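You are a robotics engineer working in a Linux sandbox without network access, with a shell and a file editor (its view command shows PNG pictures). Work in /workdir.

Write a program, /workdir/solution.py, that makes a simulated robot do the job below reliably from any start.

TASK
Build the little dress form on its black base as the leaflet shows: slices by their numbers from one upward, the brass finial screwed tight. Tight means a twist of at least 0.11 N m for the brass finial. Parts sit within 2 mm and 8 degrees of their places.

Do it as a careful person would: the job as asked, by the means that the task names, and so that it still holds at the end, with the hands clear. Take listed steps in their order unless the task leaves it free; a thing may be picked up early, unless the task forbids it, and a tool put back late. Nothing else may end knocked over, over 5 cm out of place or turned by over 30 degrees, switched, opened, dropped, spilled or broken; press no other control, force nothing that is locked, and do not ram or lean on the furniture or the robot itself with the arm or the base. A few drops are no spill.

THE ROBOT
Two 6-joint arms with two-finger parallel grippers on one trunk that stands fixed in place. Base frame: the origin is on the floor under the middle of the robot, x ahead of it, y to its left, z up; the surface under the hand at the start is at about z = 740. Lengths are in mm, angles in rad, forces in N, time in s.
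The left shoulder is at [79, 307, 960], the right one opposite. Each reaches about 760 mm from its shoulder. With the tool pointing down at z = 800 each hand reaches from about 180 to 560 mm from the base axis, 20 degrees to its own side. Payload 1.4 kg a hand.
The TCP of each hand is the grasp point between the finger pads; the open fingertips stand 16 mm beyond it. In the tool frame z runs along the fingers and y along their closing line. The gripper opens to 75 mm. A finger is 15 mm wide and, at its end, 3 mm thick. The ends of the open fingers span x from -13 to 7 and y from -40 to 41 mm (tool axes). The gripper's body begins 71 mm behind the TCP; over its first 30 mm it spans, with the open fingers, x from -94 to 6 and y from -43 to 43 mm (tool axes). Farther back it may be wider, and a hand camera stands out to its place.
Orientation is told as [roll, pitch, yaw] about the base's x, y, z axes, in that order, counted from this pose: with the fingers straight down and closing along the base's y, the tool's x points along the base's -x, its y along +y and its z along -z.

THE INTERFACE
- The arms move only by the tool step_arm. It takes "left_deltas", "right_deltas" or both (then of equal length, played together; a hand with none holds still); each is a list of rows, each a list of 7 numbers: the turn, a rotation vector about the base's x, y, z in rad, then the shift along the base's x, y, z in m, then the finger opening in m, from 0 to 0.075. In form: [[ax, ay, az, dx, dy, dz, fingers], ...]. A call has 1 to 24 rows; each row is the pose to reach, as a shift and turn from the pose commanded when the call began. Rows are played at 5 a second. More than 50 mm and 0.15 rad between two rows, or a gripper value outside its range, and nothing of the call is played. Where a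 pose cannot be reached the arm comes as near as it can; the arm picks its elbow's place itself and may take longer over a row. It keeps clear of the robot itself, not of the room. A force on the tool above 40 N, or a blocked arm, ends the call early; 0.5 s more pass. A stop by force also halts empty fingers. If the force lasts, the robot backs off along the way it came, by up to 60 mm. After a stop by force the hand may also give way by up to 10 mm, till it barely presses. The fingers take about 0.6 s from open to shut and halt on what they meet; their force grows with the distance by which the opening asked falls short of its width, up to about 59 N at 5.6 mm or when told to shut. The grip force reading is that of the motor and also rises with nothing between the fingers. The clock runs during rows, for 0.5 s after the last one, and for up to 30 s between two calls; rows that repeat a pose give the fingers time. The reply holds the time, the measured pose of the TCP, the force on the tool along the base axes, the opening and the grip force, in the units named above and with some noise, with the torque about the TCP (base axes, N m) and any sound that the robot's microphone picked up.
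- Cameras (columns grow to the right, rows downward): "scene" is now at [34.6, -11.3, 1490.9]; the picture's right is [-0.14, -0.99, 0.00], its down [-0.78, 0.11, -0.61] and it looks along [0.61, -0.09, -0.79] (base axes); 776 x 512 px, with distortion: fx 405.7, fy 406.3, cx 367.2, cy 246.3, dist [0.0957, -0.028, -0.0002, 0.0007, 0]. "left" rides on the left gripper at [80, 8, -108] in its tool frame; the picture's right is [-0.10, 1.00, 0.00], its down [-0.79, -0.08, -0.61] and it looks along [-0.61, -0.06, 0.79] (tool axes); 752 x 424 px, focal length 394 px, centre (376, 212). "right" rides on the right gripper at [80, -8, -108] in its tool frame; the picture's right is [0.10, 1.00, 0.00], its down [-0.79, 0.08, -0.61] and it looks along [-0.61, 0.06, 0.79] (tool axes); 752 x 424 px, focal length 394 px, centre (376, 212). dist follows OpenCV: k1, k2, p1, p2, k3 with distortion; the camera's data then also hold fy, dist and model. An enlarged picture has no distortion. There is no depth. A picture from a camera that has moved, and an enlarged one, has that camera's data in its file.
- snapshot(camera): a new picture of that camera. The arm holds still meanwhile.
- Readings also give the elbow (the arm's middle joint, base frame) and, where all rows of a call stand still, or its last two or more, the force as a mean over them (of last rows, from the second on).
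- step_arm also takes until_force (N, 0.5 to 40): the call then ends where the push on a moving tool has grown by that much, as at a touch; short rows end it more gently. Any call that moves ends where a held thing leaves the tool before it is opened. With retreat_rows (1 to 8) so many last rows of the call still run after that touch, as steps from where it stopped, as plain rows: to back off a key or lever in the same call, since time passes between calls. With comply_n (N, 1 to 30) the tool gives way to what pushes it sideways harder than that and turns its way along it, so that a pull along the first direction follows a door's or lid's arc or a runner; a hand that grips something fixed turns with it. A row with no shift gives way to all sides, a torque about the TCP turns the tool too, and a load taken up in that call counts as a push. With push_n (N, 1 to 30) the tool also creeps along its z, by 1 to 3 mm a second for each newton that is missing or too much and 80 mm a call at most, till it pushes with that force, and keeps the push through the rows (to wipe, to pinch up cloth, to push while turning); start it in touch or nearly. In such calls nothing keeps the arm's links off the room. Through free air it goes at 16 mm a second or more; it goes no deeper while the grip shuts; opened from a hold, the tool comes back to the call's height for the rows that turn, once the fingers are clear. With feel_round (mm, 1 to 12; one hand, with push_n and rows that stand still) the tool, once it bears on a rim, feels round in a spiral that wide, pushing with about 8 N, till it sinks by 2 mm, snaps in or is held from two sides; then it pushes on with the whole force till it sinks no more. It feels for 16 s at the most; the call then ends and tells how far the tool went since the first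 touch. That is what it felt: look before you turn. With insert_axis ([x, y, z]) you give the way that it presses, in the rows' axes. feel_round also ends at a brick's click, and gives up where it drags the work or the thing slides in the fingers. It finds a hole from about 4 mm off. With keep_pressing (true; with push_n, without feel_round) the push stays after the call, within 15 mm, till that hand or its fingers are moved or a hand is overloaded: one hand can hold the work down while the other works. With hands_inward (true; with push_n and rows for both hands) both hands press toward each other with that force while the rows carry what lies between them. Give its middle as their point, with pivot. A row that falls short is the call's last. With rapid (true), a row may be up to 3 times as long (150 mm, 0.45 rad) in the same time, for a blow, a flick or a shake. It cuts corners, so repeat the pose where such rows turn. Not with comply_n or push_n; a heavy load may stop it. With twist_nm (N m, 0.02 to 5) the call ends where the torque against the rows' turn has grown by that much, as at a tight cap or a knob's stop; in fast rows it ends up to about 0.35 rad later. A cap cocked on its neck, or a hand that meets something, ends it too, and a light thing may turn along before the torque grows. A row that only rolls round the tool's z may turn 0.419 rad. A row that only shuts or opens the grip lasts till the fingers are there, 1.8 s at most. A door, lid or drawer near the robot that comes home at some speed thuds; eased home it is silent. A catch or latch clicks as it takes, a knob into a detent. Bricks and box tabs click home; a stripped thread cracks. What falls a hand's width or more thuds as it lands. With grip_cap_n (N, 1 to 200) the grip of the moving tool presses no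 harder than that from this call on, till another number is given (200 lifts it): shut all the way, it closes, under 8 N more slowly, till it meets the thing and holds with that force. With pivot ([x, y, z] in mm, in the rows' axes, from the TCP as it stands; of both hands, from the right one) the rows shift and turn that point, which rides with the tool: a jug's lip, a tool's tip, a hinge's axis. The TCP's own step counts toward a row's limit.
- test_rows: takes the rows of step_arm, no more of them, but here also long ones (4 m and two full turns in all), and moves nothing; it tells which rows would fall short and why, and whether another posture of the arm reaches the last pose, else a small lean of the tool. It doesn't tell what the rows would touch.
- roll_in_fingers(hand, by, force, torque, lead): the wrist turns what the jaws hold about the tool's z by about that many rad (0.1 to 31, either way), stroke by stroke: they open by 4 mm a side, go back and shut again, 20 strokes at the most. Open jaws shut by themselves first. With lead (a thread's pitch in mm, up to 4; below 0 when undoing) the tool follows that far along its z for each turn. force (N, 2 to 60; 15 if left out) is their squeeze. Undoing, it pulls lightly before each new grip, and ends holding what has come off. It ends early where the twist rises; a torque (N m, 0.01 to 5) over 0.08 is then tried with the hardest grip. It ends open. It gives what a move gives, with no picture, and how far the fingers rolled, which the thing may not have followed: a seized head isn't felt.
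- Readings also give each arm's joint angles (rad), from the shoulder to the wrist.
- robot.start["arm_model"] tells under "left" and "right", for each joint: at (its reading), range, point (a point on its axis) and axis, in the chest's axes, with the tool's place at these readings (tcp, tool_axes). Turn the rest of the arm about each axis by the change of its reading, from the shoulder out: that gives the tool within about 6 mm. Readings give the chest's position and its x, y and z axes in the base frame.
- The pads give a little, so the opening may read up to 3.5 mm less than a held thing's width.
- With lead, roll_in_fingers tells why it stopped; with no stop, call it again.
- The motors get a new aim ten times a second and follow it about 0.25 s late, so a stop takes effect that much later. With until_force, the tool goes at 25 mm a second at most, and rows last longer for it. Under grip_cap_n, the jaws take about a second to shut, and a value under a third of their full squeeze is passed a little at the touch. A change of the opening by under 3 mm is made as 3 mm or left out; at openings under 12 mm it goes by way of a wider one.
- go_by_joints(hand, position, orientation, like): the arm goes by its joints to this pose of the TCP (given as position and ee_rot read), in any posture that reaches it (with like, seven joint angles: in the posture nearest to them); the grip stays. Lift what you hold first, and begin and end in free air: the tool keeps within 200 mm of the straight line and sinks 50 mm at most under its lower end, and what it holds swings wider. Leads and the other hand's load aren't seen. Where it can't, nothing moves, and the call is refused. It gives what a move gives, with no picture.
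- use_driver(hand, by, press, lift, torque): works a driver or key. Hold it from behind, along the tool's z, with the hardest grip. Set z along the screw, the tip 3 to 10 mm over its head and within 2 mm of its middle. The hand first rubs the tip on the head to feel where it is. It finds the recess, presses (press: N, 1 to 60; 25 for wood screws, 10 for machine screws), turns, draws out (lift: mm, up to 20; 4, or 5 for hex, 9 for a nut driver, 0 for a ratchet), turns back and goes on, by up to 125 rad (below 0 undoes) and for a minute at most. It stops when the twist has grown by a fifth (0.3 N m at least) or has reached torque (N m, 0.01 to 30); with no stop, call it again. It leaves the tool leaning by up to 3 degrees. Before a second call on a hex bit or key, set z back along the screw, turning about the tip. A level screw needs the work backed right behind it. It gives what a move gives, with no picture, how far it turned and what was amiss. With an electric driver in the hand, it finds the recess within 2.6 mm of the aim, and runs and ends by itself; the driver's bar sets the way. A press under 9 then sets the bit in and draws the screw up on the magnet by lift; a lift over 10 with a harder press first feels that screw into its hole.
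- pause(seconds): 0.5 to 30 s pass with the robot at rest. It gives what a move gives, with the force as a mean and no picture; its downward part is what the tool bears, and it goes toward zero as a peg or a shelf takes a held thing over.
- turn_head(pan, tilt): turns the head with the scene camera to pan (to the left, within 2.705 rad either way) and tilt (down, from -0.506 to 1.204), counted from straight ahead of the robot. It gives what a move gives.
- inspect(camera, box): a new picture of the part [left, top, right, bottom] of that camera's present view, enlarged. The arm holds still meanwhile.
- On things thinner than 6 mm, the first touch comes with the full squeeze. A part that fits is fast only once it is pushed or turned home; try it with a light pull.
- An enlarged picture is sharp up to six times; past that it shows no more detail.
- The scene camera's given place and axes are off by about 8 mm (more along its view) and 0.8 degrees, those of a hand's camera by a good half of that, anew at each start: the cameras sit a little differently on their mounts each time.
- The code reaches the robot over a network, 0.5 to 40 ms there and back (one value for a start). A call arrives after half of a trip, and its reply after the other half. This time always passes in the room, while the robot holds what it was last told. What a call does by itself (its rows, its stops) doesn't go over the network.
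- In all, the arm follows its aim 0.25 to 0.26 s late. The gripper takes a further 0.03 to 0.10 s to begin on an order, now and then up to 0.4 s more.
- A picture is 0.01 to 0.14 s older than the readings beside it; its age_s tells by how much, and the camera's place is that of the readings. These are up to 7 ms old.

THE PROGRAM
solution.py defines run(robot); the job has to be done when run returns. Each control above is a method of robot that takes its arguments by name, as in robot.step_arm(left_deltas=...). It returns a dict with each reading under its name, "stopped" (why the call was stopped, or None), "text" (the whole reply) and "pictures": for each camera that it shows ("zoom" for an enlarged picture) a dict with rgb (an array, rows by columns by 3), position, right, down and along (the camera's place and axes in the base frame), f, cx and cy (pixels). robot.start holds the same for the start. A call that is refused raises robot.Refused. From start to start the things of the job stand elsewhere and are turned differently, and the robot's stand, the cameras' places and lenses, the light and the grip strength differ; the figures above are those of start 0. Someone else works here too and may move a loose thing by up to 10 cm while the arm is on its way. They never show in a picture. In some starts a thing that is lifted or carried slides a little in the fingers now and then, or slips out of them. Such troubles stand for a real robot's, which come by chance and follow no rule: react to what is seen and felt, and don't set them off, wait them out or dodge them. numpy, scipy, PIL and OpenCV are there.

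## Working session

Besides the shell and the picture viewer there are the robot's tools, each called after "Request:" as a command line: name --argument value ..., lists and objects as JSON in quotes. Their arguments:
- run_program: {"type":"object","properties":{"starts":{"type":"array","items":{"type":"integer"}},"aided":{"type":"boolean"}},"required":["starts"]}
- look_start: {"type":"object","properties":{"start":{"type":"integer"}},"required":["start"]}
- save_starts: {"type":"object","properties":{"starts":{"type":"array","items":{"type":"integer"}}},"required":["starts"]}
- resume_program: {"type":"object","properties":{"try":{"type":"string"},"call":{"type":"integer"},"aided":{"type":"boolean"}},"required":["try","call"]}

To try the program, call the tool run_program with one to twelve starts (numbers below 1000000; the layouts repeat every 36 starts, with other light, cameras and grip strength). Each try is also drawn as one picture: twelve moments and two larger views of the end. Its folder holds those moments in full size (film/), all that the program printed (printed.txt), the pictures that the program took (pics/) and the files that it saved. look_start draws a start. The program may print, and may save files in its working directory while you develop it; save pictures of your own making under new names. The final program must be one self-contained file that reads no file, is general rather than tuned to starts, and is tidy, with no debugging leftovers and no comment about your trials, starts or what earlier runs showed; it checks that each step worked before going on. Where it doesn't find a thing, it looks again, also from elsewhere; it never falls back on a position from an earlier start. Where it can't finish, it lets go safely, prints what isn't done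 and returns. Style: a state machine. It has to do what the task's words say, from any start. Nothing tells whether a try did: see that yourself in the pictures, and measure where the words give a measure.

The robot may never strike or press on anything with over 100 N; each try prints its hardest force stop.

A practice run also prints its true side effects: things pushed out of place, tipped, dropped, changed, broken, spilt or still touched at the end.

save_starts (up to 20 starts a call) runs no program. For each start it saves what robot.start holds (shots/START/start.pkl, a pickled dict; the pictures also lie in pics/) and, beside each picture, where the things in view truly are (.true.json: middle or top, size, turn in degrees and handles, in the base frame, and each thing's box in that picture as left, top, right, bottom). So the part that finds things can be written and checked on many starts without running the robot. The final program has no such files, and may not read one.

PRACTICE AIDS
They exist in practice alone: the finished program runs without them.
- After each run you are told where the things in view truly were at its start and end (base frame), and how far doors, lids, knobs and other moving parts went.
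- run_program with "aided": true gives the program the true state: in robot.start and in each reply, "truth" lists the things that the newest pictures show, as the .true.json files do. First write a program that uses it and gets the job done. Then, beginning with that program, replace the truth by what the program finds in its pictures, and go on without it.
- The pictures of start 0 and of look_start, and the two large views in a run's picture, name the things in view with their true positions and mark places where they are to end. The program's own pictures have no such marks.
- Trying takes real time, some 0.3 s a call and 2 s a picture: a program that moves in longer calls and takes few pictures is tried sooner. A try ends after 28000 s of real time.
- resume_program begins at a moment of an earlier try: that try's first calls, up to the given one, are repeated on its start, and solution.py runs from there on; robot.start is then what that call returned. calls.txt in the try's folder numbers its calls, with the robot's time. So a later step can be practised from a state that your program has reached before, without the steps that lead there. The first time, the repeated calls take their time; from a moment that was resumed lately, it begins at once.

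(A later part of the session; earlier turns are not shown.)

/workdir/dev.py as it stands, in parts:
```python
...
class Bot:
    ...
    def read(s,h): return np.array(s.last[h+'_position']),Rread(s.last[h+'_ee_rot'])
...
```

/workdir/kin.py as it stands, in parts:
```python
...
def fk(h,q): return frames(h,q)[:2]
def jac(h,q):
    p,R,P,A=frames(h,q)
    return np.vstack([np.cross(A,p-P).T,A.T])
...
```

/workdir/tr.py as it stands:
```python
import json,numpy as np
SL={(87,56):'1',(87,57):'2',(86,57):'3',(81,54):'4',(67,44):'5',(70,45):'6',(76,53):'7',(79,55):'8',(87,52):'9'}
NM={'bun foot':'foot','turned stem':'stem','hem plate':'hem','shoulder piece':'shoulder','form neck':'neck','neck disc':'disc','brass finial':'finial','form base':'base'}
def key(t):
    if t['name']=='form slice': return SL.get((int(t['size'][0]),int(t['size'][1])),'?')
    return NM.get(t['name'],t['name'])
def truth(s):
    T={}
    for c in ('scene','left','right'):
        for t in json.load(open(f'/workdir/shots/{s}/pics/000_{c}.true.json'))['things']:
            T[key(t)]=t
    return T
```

View /workdir/runs/006_start0/film.png

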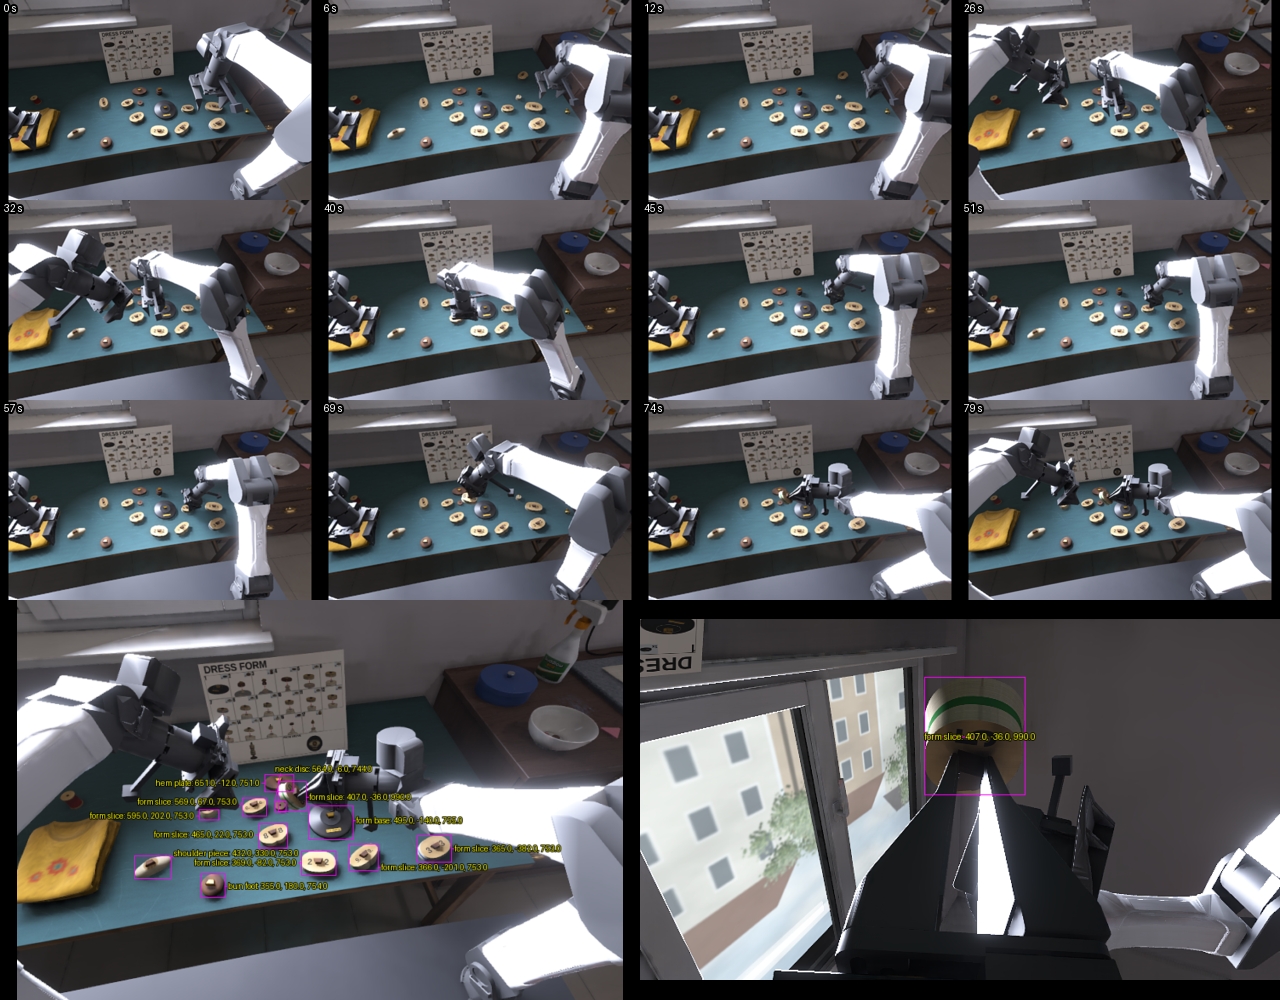

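View /workdir/tmp/m1.png

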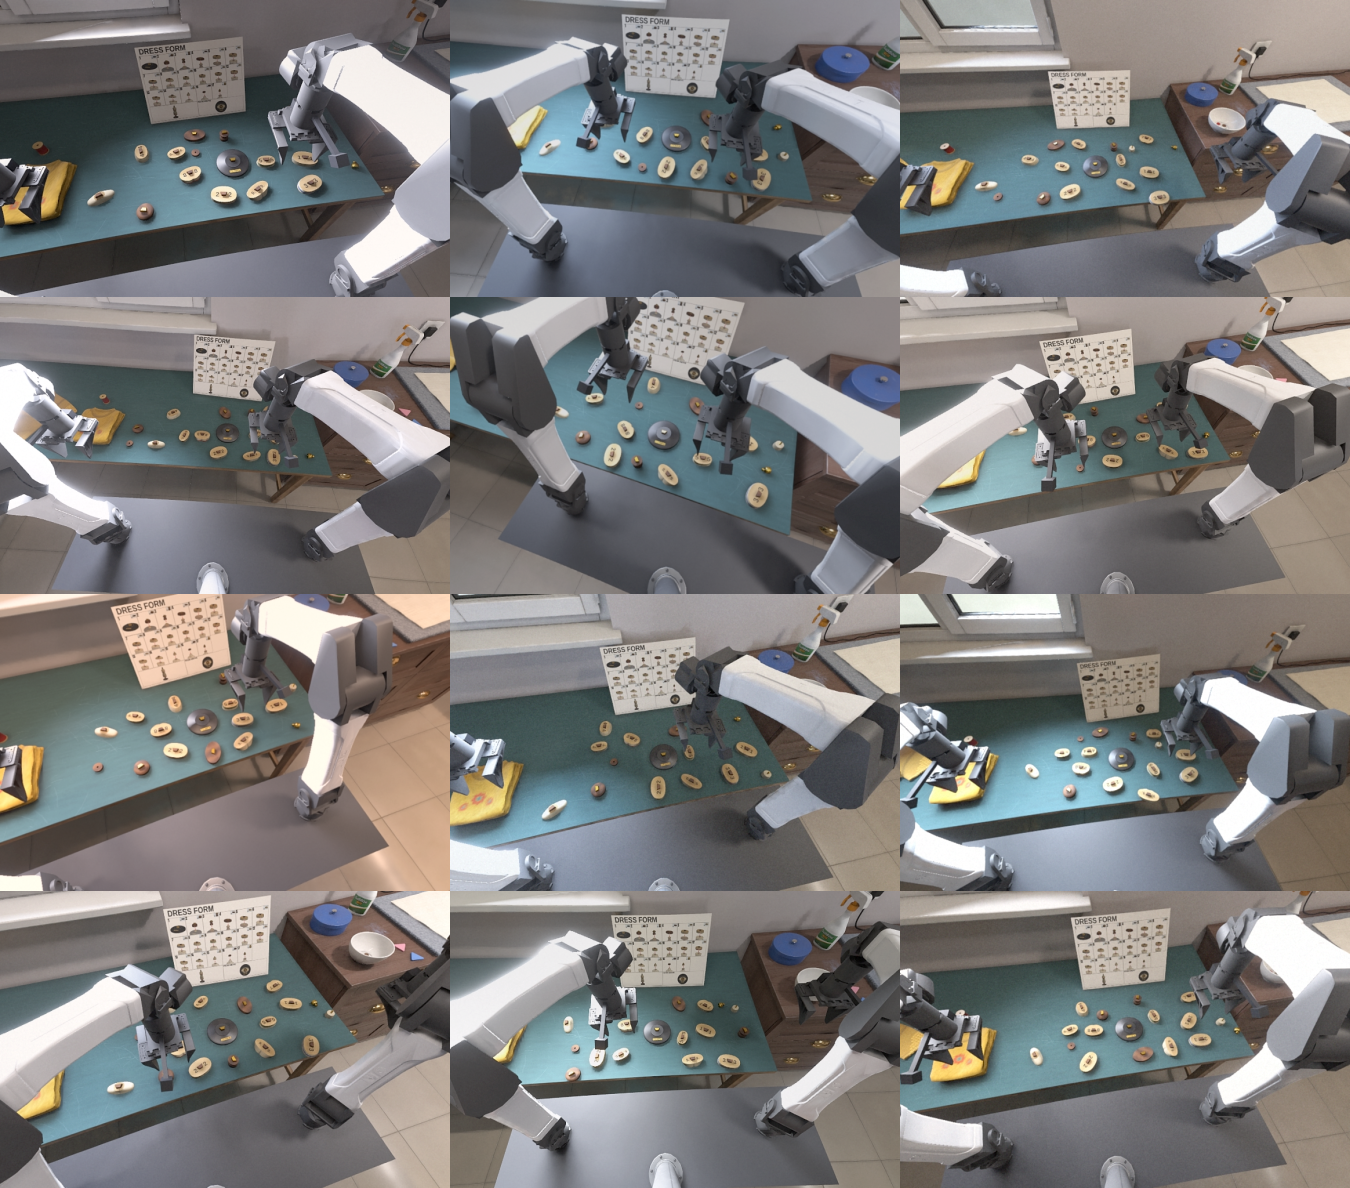

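```bash
cd /workdir; mkdir -p src; cat > src/a_geometry.py <<'E'
"""Build the dress form: survey the table, stack the parts in the leaflet's order, screw on the finial.

Lengths are in mm and angles in rad; a pose is a 4 x 4 matrix. A part's own frame has its origin at the
bottom of its axis, x along its long side and -y towards its front.
"""
import itertools
from dataclasses import dataclass

import cv2
import numpy as np
from scipy import ndimage
from scipy.spatial import ConvexHull
from scipy.spatial.transform import Rotation

TABLE = 740.0
UP = np.array([0.0, 0.0, 1.0])


class Trouble(Exception):
    """A step did not work; the state machine decides what to do about it."""


# ---------------------------------------------------------------- geometry

def turn(axis, angle):
    """Poses that turn about the coordinate axis 0, 1 or 2."""
    angle = np.asarray(angle, float)
    T = np.zeros(angle.shape + (4, 4))
    i, j = (axis + 1) % 3, (axis + 2) % 3
    T[..., axis, axis] = T[..., 3, 3] = 1
    T[..., i, i] = T[..., j, j] = np.cos(angle)
    T[..., j, i] = np.sin(angle)
    T[..., i, j] = -T[..., j, i]
    return T


def shift(x=0.0, y=0.0, z=0.0):
    T = np.zeros(np.broadcast(x, y, z).shape + (4, 4)) + np.eye(4)
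    T[..., 0, 3], T[..., 1, 3], T[..., 2, 3] = x, y, z
    return T


def pose(R, p):
    T = np.eye(4)
    T[:3, :3], T[:3, 3] = R, p
    return T


def inv(T):
    return np.linalg.inv(T)


def apply(T, points):
    return np.asarray(points, float) @ T[:3, :3].T + T[:3, 3]


def norm(v):
    return np.linalg.norm(v, axis=-1)


def unit(v):
    return v / (norm(v)[..., None] + 1e-12)


def wrap(angle):
    return (angle + np.pi) % (2 * np.pi) - np.pi


def nudge(T, x):
    """T turned about its own origin by x[:3] and shifted by x[3:], both in the outer axes."""
    return pose(Rotation.from_rotvec(x[:3]).as_matrix() @ T[:3, :3], T[:3, 3] + x[3:])


def gap(T, origin):
    """The nudge that takes origin to T."""
    return np.r_[Rotation.from_matrix(T[:3, :3] @ origin[:3, :3].T).as_rotvec(), T[:3, 3] - origin[:3, 3]]


def heading(T):
    return np.arctan2(T[1, 0], T[0, 0])


def lean(T):
    return np.arccos(np.clip(T[2, 2], -1, 1))


def standing(x, y, yaw, z=TABLE):
    return shift(x, y, z) @ turn(2, yaw)


def weights(turns, shifts):
    """The information matrix of a pose that is known to these standard deviations."""
    return np.diag(1 / np.square(np.r_[np.broadcast_to(turns, 3), np.broadcast_to(shifts, 3)]))


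# ---------------------------------------------------------------- kinematics

SIDE = {"right": 1, "left": -1}
LOW = np.array([-2.583, -1.535, 0.035, -1.535, 0.035, -2.059])
HIGH = np.array([3.019, 2.059, 3.054, 1.535, 3.106, 2.059])
DOWN = np.diag([-1.0, 1.0, -1.0, 1.0])
WRIST_TO_TCP = np.array([-44.0, 0.0, -166.34])
JOINT_AXES = (2, 1, 1, 1, 0, 2)


def shoulder(hand):
    return np.array([60.0, -300.0 * SIDE[hand], 960.0])


def tool(yaw, pitch):
    """A tool orientation with level jaws; with pitch the fingers point ahead and the camera sinks."""
    return turn(2, yaw) @ turn(1, -np.asarray(pitch)) @ DOWN


def chain(hand, q):
    """The frames of the six joints and of the TCP."""
    s, half = SIDE[hand], np.pi / 2
    angles = (s * q[..., 0], q[..., 1], q[..., 2] - half, q[..., 3] - half, s * (half - q[..., 4]), -s * q[..., 5])
    links = (shoulder(hand), (20, 0, 0), (0, 0, 264), (245, 0, 60), (0, 0, -74), (0, 0, 0))
    frames = []
    for axis, angle, link in zip(JOINT_AXES, angles, links):
        step = turn(axis, angle)
        step[..., :3, 3] = link
        frames.append(frames[-1] @ step if frames else step)
    return frames + [frames[-1] @ shift(*WRIST_TO_TCP) @ DOWN]


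def jacobian(hand, frames, point):
    """Turn and shift of a point that rides with the tool, for each joint."""
    s = SIDE[hand]
    axes = np.stack([f[..., :3, a] * sign for f, a, sign in zip(frames, JOINT_AXES, (s, 1, 1, 1, -s, -s))], -2)
    origins = np.stack([f[..., :3, 3] for f in frames[:6]], -2)
    return np.concatenate([axes, np.cross(axes, point[..., None, :] - origins)], -1).swapaxes(-1, -2)


def joints(hand, T):
    """Joint angles for TCP poses, elbow up; NaN where a pose is out of reach."""
    s, upper, fore = SIDE[hand], 264.0, np.hypot(245, 60)
    W = (T @ DOWN)[..., :3, :3]
    wrist = T[..., :3, 3] - W @ WRIST_TO_TCP - shoulder(hand)
    azimuth = np.arctan2(wrist[..., 1], wrist[..., 0])
    M = turn(2, -azimuth)[..., :3, :3] @ W
    pitch = np.arctan2(M[..., 0, 2], M[..., 2, 2])
    r = norm(wrist[..., :2]) - 20 + 74 * np.sin(pitch)
    z = wrist[..., 2] + 74 * np.cos(pitch)
    d = np.hypot(r, z)
    cosine = np.where(d < upper + fore - 1, (upper ** 2 + d ** 2 - fore ** 2) / (2 * upper * d), np.nan)
    lift = np.arctan2(r, z) - np.arccos(np.clip(cosine, -1, 1))
    slope = np.arctan2(60, 245) - np.arctan2(z - upper * np.cos(lift), r - upper * np.sin(lift))
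    return np.stack([s * azimuth, lift, slope - lift + np.pi / 2, pitch - slope + np.pi / 2,
                     np.pi / 2 + s * np.arcsin(np.clip(M[..., 1, 2], -1, 1)),
                     -s * np.arctan2(M[..., 1, 0], M[..., 1, 1])], -1)


def slack(q):
    """How far joint angles are from the ends of their ranges and from a stretched elbow."""
    low = np.maximum(LOW, [-9, -9, 0.42, -9, 0.2, -9])
    high = np.minimum(HIGH, [9, 9, 9, 9, 2.94, 9])
    return np.nan_to_num(np.minimum(q - low, high - q).min(-1), nan=-9.0)


E
cat > src/b_shapes.py <<'E'
# ---------------------------------------------------------------- shapes of the parts and the fingers

SLICES = tuple(f"slice {n}" for n in range(1, 10))
ORDER = ("base", "foot", "stem", "hem") + SLICES + ("shoulder", "neck", "disc", "finial")
HEIGHT = dict(zip(ORDER, (19.0, 18.0, 34.0, 14.0) + (18.0,) * 11 + (8.3, 26.3)))
SEAT = dict(zip(ORDER, np.cumsum([0.0] + [HEIGHT[name] for name in ORDER[:-1]])))
PEG_HEIGHT = {"base": 11.0, "foot": 10.0, "stem": 10.0, "neck": 16.0, "disc": 0.0, "finial": 0.0}

# Sections of the torso, from the bottom of slice 1 to the top of slice 9: half length, back, front, bust.
TORSO = np.array([
    [43.05, 27.90, 26.12, 0.00], [43.54, 29.45, 26.61, 0.00], [43.28, 30.46, 26.61, 0.00],
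    [40.45, 28.32, 25.80, 0.00], [33.38, 21.71, 22.42, 0.00], [31.82, 19.96, 21.43, 0.00],
    [34.93, 21.57, 23.30, 0.13], [37.92, 22.79, 27.16, 4.65], [39.83, 24.08, 25.58, 3.04],
    [43.39, 21.48, 18.82, 0.11]])
BULGE = np.array([
    [0.10, 0.00, 0.00, 0.00], [-0.03, -0.05, 0.00, 0.00], [0.10, -0.10, 0.28, 0.00],
    [0.52, 0.51, 0.34, 0.00], [-0.75, 0.03, -0.04, 0.00], [-0.25, 0.00, 0.00, 0.00],
    [-0.03, 0.12, -0.22, -0.07], [-0.05, -0.09, 0.14, 0.23], [0.77, 0.71, 0.41, -0.63]])
SHOULDER = np.array([
    [3.0, 43.06, 20.47, 17.79], [7.5, 41.59, 18.90, 15.86], [13.0, 31.33, 16.93, 14.72], [18.0, 16.94, 15.10, 14.08]])
# Turned parts, each as convex pieces of (radius, height).
TURNED = {
    "base": [[(61.5, 0.0), (61.95, 7.6), (59.0, 9.0), (28.0, 18.6)]],
    "foot": [[(26.9, 0.0), (27.05, 11.0), (24.5, 14.0), (21.5, 16.2), (17.5, 17.7), (12.0, 18.05)]],
    "stem": [[(17.45, 0.0), (17.5, 12.0), (12.9, 16.0)], [(12.9, 16.0), (12.2, 21.0), (12.15, 27.0)],
             [(12.15, 27.0), (19.0, 31.0), (19.05, 34.1)]],
    "neck": [[(15.86, 0.0), (14.07, 18.0)], [(2.98, 18.0), (2.98, 32.5), (2.04, 34.0)]],
    "disc": [[(16.0, 0.0), (16.0, 8.26)]],
    "finial": [[(9.9, 0.0), (10.9, 1.0), (10.9, 13.1), (8.7, 15.6)],
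               [(3.3, 17.5), (6.3, 20.4), (6.2, 23.35), (2.8, 26.3)]]}


def oval(z, half, back, front, bust=0.0, power=2.3, count=72):
    angle = np.arange(count) * 2 * np.pi / count
    c, s = np.cos(angle), np.sin(angle)
    x, y = half * np.sign(c) * abs(c) ** (2 / power), np.sign(s) * abs(s) ** (2 / power)
    y = y * np.where(s > 0, back, front + bust * np.exp(-((abs(x) - 14.7) / 14.2) ** 2))
    return np.c_[x, y, np.full(count, z)]


def circle(radius, z):
    return oval(z, radius, radius, radius, power=2, count=int(np.clip(2 * radius + 12, 16, 96)))


def trapezoid(z, inset=0.0):
    front, back, depth = 7.02 - 0.69 * inset, 11.51 - 1.44 * inset, 6.0 - inset
    return np.array([[front, -depth, z], [back, depth, z], [-back, depth, z], [-front, -depth, z]])


def solids(name):
    """A part as a list of convex pieces, each a stack of rings."""
    top, rise = HEIGHT[name], PEG_HEIGHT.get(name, 9.0)
    if name in SLICES:
        n = SLICES.index(name)
        pieces = [[oval(top * t, *(TORSO[n] * (1 - t) + TORSO[n + 1] * t + BULGE[n] * 4 * t * (1 - t)))
                   for t in (0, 1 / 3, 2 / 3, 1)]]
    elif name == "shoulder":
        pieces = [[oval(0, *TORSO[9])] + [oval(*section) for section in SHOULDER]]
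    elif name == "hem":
        pieces = [[oval(z, half, side, side, power=2) for z, half, side in
                   ((0, 44.9, 29.0), (11.7, 44.9, 29.0), (13.8, 43.4, 28.0))]]
    else:
        pieces = [[circle(piece[0][0], z) * [r / piece[0][0], r / piece[0][0], 1] for r, z in piece]
                  for piece in TURNED[name]]
    if name not in ("neck", "disc", "finial"):
        pieces.append([trapezoid(top), trapezoid(top + rise - 1.58), trapezoid(top + rise, 1.27)])
    return [np.array(piece) for piece in pieces]


def planes(points):
    return np.unique(ConvexHull(points).equations.round(3), axis=0)


def hidden(points, eye, faces, skin):
    """Which points the convex body with these faces, shrunk by skin, hides from the eye."""
    depth = -(points @ faces[:, :3].T + faces[:, 3] + skin)
    rate = (eye - points) @ faces[:, :3].T
    t = depth / np.where(abs(rate) < 1e-9, 1e-9, rate)
    return np.maximum(np.where(rate < 0, t, 0).max(1), 0) < np.where(rate >= 0, t, 1).min(1)


class Shape:
    """Points along the edges of a body, with the two faces that meet at each of them."""

    def __init__(self, pieces, marks=(), bodies=None, spacing=1.5):
        edges = []
        for rings in pieces:
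            after, up = np.roll(rings, -1, 1), np.broadcast_to(UP, rings[:1].shape)
            walls = unit(np.cross(after[1:] - rings[:-1], rings[1:] - after[:-1]))
            faces = np.concatenate([-up, walls, up])
            edges += [(rings, after, faces[:-1], faces[1:]), (rings[:-1], rings[1:], np.roll(walls, 1, 1), walls)]
        for ring, sign in marks:
            edges.append((ring, np.roll(ring, -1, 0)) + (np.broadcast_to(sign * UP, ring.shape),) * 2)
        start, end, one, other = (np.concatenate([edge[i].reshape(-1, 3) for edge in edges]) for i in range(4))
        counts = np.maximum(1, np.round(norm(end - start) / spacing)).astype(int)
        edge = np.repeat(np.arange(len(counts)), counts)
        t = (np.concatenate([np.arange(n) for n in counts]) + 0.5) / counts[edge]
        self.points = start[edge] + (end - start)[edge] * t[:, None]
        self.tangent, self.length = unit(end - start)[edge], (norm(end - start) / counts)[edge]
        self.one, self.other = one[edge], other[edge]
        self.sharp = ((one * other).sum(1) < 0.85)[edge] | (edge >= len(start) - sum(len(m[0]) for m in marks))
        self.usable = np.ones(len(edge), bool)
        self.bodies = [planes(rings[:, ::max(1, rings.shape[1] // 20)].reshape(-1, 3)) for rings in bodies or pieces]
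        self.middle = (self.points.min(0) + self.points.max(0)) / 2
        self.radius = norm(self.points - self.middle).max()

    def seen(self, eye):
        """Indices of the points on outlines and creases that are in sight of the eye."""
        ray = eye - self.points
        a, b = (ray * self.one).sum(1), (ray * self.other).sum(1)
        index = np.nonzero(self.usable & ((a * b < 0) | (self.sharp & (a > 0) & (b > 0))))[0]
        for faces in self.bodies:
            index = index[~hidden(self.points[index], eye, faces, 0.4)]
        return index


def fingers(opening):
    """The two fingers in the tool frame."""
    sections = ((-45, -58.6, 7.0, 21.0, 2.65), (-11.5, -28.9, 6.8, 7.1, 0.6), (16, -6.4, 6.0, 2.85, 0.0))
    one = np.array([[[x0, inner, z], [x1, inner, z], [x1, outer, z], [x0, min(outer, inner + 3), z]]
                    for z, x0, x1, outer, inner in sections]) + [0, opening / 2, 0]
    pair = [one, one[:, ::-1] * [1, -1, 1]]
    shape = Shape(pair, bodies=[finger[i:i + 2] for finger in pair for i in (0, 1)])
    shape.usable = (abs(shape.tangent[:, 2]) > 0.01) | (shape.points[:, 2] > 15)
    return shape


MARKS = {"base": [(circle(28.0, 18.6), 1)], "disc": [(circle(3.35, 8.26), 1)]}
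SHAPE = {name: Shape(solids(name), MARKS.get(name, ())) for name in ORDER}


E
cat > src/c_view.py <<'E'
# ---------------------------------------------------------------- finding shapes in a picture

@dataclass
class Fit:
    pose: np.ndarray
    quality: float  # the share of the expected outline that the picture shows
    information: np.ndarray
    length: float  # of the expected outline


class View:
    """An undistorted picture with its camera's pose; covers lists the (shape, pose) of what may hide things."""

    def __init__(self, picture, camera, covers=()):
        self.rgb, self.camera, self.covers = picture["rgb"], camera, list(covers)
        self.f, self.centre = picture["f"], np.array([picture["cx"], picture["cy"]]) - 0.5
        self.size = np.array(self.rgb.shape[1::-1])
        self.tones = cv2.GaussianBlur(np.sqrt(self.rgb.astype(np.float32) + 6) * 16, (0, 0), 1.0)
        self.fields = {}

    @property
    def eye(self):
        return self.camera[:3, 3]

    def project(self, points):
        local = (np.asarray(points, float) - self.eye) @ self.camera[:3, :3]
        return local[..., :2] / np.maximum(local[..., 2:], 1) * self.f + self.centre

    def ray(self, pixels):
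        slope = (np.asarray(pixels, float) - self.centre) / self.f
        return np.concatenate([slope, np.ones(slope.shape[:-1] + (1,))], -1) @ self.camera[:3, :3].T

    def scale(self, T):
        """Pixels for each mm at this pose."""
        return self.f / max(20.0, (T[:3, 3] - self.eye) @ self.camera[:3, 2])

    def inside(self, pixels, border=4):
        return ((pixels > border) & (pixels < self.size - 1 - border)).all(-1)

    @staticmethod
    def sample(image, pixels):
        pixels = pixels.astype(np.float32)
        return cv2.remap(image, pixels[..., 0], pixels[..., 1], cv2.INTER_LINEAR, borderMode=cv2.BORDER_REPLICATE)

    def outline(self, shape, T):
        """The edge points in sight: their places, pixels, normals in the picture and lengths."""
        index = shape.seen(apply(inv(T), self.eye))
        points = apply(T, shape.points[index])
        pixels = self.project(points)
        along = (self.project(points + 0.1 * shape.tangent[index] @ T[:3, :3].T) - pixels) * 10
        free = self.inside(pixels)
        for cover, at in self.covers:
            if cover is not shape:
                back = inv(at)
                for faces in cover.bodies:
                    free[free] = ~hidden(apply(back, points[free]), apply(back, self.eye), faces, cover.skin)
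        length = norm(along) / self.scale(T) * shape.length[index]
        return points[free], pixels[free], (unit(along)[:, ::-1] * [1, -1])[free], length[free]

    def field(self, step):
        """The direction of edges, as doubled angles, on a grid of step pixels."""
        if step not in self.fields:
            small = cv2.resize(self.tones, None, fx=1 / step, fy=1 / step, interpolation=cv2.INTER_AREA)
            gx, gy = cv2.Sobel(small, -1, 1, 0) / 8, cv2.Sobel(small, -1, 0, 1) / 8
            doubled = np.stack([(gx * gx - gy * gy).sum(2), 2 * (gx * gy).sum(2)], -1)
            self.fields[step] = cv2.GaussianBlur(doubled / (norm(doubled)[..., None] + 30), (0, 0), 0.9)
        return self.fields[step]

    def slide(self, shape, T, reach, grain=0.8):
        """The best shift of a shape across the picture within reach: its score and the shifted pose."""
        scale = self.scale(T)
        step = max(1, round(scale * grain))
        field, span = self.field(step), int(reach * scale / step) + 1
        _, pixels, normal, length = self.outline(shape, T)
        if len(pixels) < 10:
            return -1.0, T
        cells = np.minimum(np.round((pixels + 0.5) / step - 0.5).astype(int), np.array(field.shape[1::-1]) - 1)
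        low, high = cells.min(0), cells.max(0) + 1
        pattern = np.zeros((high[1] - low[1], high[0] - low[0], 2), np.float32)
        doubled = np.c_[normal[:, 0] ** 2 - normal[:, 1] ** 2, 2 * normal[:, 0] * normal[:, 1]]
        np.add.at(pattern, (cells[:, 1] - low[1], cells[:, 0] - low[0]), doubled * length[:, None])
        area = np.pad(field, ((span, span), (span, span), (0, 0)))[low[1]:high[1] + 2 * span, low[0]:high[0] + 2 * span]
        _, score, _, at = cv2.minMaxLoc(cv2.matchTemplate(area, pattern, cv2.TM_CCORR))
        return score / length.sum(), shift(*self.camera[:3, :2] @ ((np.array(at) - span) * step / scale)) @ T

    def edges(self, shape, T, reach):
        """For each outline point: how a nudge moves it, its distance to the picture's edge, its weight and length."""
        points, pixels, normal, length = self.outline(shape, T)
        if len(points) < 10:
            return None
        scale = self.scale(T)
        width = max(reach * scale, 1.5)
        offsets = np.arange(-int(1.5 * width) - 3, int(1.5 * width) + 4)
        across = pixels[:, None] + normal[:, None] * offsets[:, None]
        along = normal[:, None, ::-1] * [1, -1] * min(2.0, 0.4 * scale)
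        profile = sum(self.sample(self.tones, across + along * k) for k in (-1, 0, 1)) / 3
        slope = norm(profile[:, 2:] - profile[:, :-2]) / 2
        a, b, c, offsets = slope[:, :-2], slope[:, 1:-1], slope[:, 2:], offsets[2:-2]
        score = np.where((b >= a) & (b > c), b / (b + 8) * np.exp(-0.5 * (offsets / width) ** 2), 0)
        best = np.arange(len(score)), score.argmax(1)
        a, b, c = a[best], b[best], c[best]
        distance = (offsets[best[1]] + np.clip(0.5 * (a - c) / np.minimum(a - 2 * b + c, -1e-6), -0.5, 0.5)) / scale
        local = (points - self.eye) @ self.camera[:3, :3]
        rate = np.c_[normal, -(normal * local[:, :2]).sum(1) / local[:, 2]] * (self.f / local[:, 2:] / scale)
        rate = rate @ self.camera[:3, :3].T
        weight = length * (score[best] > 0) * b * b / (b * b + 16)
        return np.c_[np.cross(points - T[:3, 3], rate), rate], distance, weight, length

    def fit(self, shape, T, prior, trust, reaches=(2, 1.2, 0.8, 0.5, 0.35, 0.35)):
        """Pull the shape from pose T onto the picture's edges; trust is the information in the prior pose."""
        finest = 0.5 / self.scale(T)
        for reach in reaches:
            edges = self.edges(shape, T, reach)
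            if edges is None:
                return Fit(T, 0.0, np.zeros((6, 6)), 0.0)
            rate, distance, weight, length = edges
            spread, pull, x = max(0.4 * reach, finest), trust @ gap(prior, T), np.zeros(6)
            for _ in range(4):
                weighted = rate.T * (weight / (1 + ((distance - rate @ x) / spread) ** 2) ** 2 / spread ** 2 / 8)
                x = np.linalg.solve(weighted @ rate + trust, weighted @ distance + pull)
            T = nudge(T, x)
        met = abs(distance - rate @ x) < max(0.3, 1.5 * finest)
        return Fit(T, float((weight * met).sum() / length.sum()), weighted @ rate, float(length.sum()))

    def find(self, shape, prior, trust, reach, yaws=(0.0,)):
        """Search for the shape within reach of the prior pose, also along the line of sight and turned by yaws."""
        sight = unit(prior[:3, 3] - self.eye)
        spread = np.sqrt(sight @ inv(trust)[3:, 3:] @ sight)
        step = 0.035 * norm(prior[:3, 3] - self.eye)
        count = int(min(2 * spread, reach) / step + 0.5)
        starts = [self.slide(shape, shift(*sight * step * k) @ prior @ turn(2, yaw), reach)
                  for k in range(-count, count + 1) for yaw in yaws]
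        starts = [T for _, T in sorted(starts, key=lambda start: -start[0])[:3]]
        fits = [self.fit(shape, T, prior if len(yaws) == 1 else pose(T[:3, :3], prior[:3, 3]), trust) for T in starts]
        if reach < 10:
            fits.append(self.fit(shape, prior, prior, trust, (1, 0.7, 0.5, 0.35, 0.35)))
        return max(fits, key=lambda fit: fit.quality)


E
python3 - <<'E'
import re
s=open('/workdir/src/b_shapes.py').read()
s=s.replace("def __init__(self, pieces, marks=(), bodies=None, spacing=1.5):\n        edges = []","def __init__(self, pieces, marks=(), bodies=None, skin=0.4, spacing=1.5):\n        self.skin, edges = skin, []")
s=s.replace("for finger in pair for i in (0, 1)])","for finger in pair for i in (0, 1)], skin=-0.8)")
open('/workdir/src/b_shapes.py','w').write(s)
E
cat src/a_geometry.py src/b_shapes.py src/c_view.py > tmp/core.py; cat > tmp/a3.py <<'E'
import sys,time; sys.path.insert(0,'/workdir'); t=time.time()
from core import *
print(time.time()-t)
import kin
q=np.array([.3,.4,1.5,.8,1.2,.5])
for h in SIDE:
    F=chain(h,q); print(abs(F[-1][:3,3]-kin.fk(h,q)[0]).max(),abs(joints(h,F[-1])-q).max(),abs(jacobian(h,F,F[-1][:3,3])-kin.jac(h,q)[[3,4,5,0,1,2]]).max())
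t=time.time()
for i in range(1000): chain(h,q)
print(time.time()-t); t=time.time()
for i in range(1000): joints(h,F[-1])
print(time.time()-t,SEAT)
E
python3 tmp/a3.py; python3 - <<'E'
from tr import *
for s in (0,1,2,7,9):
    T=truth(s); print(s,{k:(t['centre'],t['size']) for k,t in T.items() if len(k)>1 and k not in ('foot','stem','hem','shoulder','neck','disc','finial')})
E
```

```text
0.962810754776001
0.0 4.440892098500626e-16 0.0
0.0 4.440892098500626e-16 0.0
0.03711533546447754
0.03412127494812012 {'base': np.float64(0.0), 'foot': np.float64(19.0), 'stem': np.float64(37.0), 'hem': np.float64(71.0), 'slice 1': np.float64(85.0), 'slice 2': np.float64(103.0), 'slice 3': np.float64(121.0), 'slice 4': np.float64(139.0), 'slice 5': np.float64(157.0), 'slice 6': np.float64(175.0), 'slice 7': np.float64(193.0), 'slice 8': np.float64(211.0), 'slice 9': np.float64(229.0), 'shoulder': np.float64(247.0), 'neck': np.float64(265.0), 'disc': np.float64(283.0), 'finial': np.float64(291.3)}
0 {}
1 {}
2 {}
7 {'base': ([395.0, -90.0, 755.0], [124.0, 124.0, 30.0])}
9 {}
```

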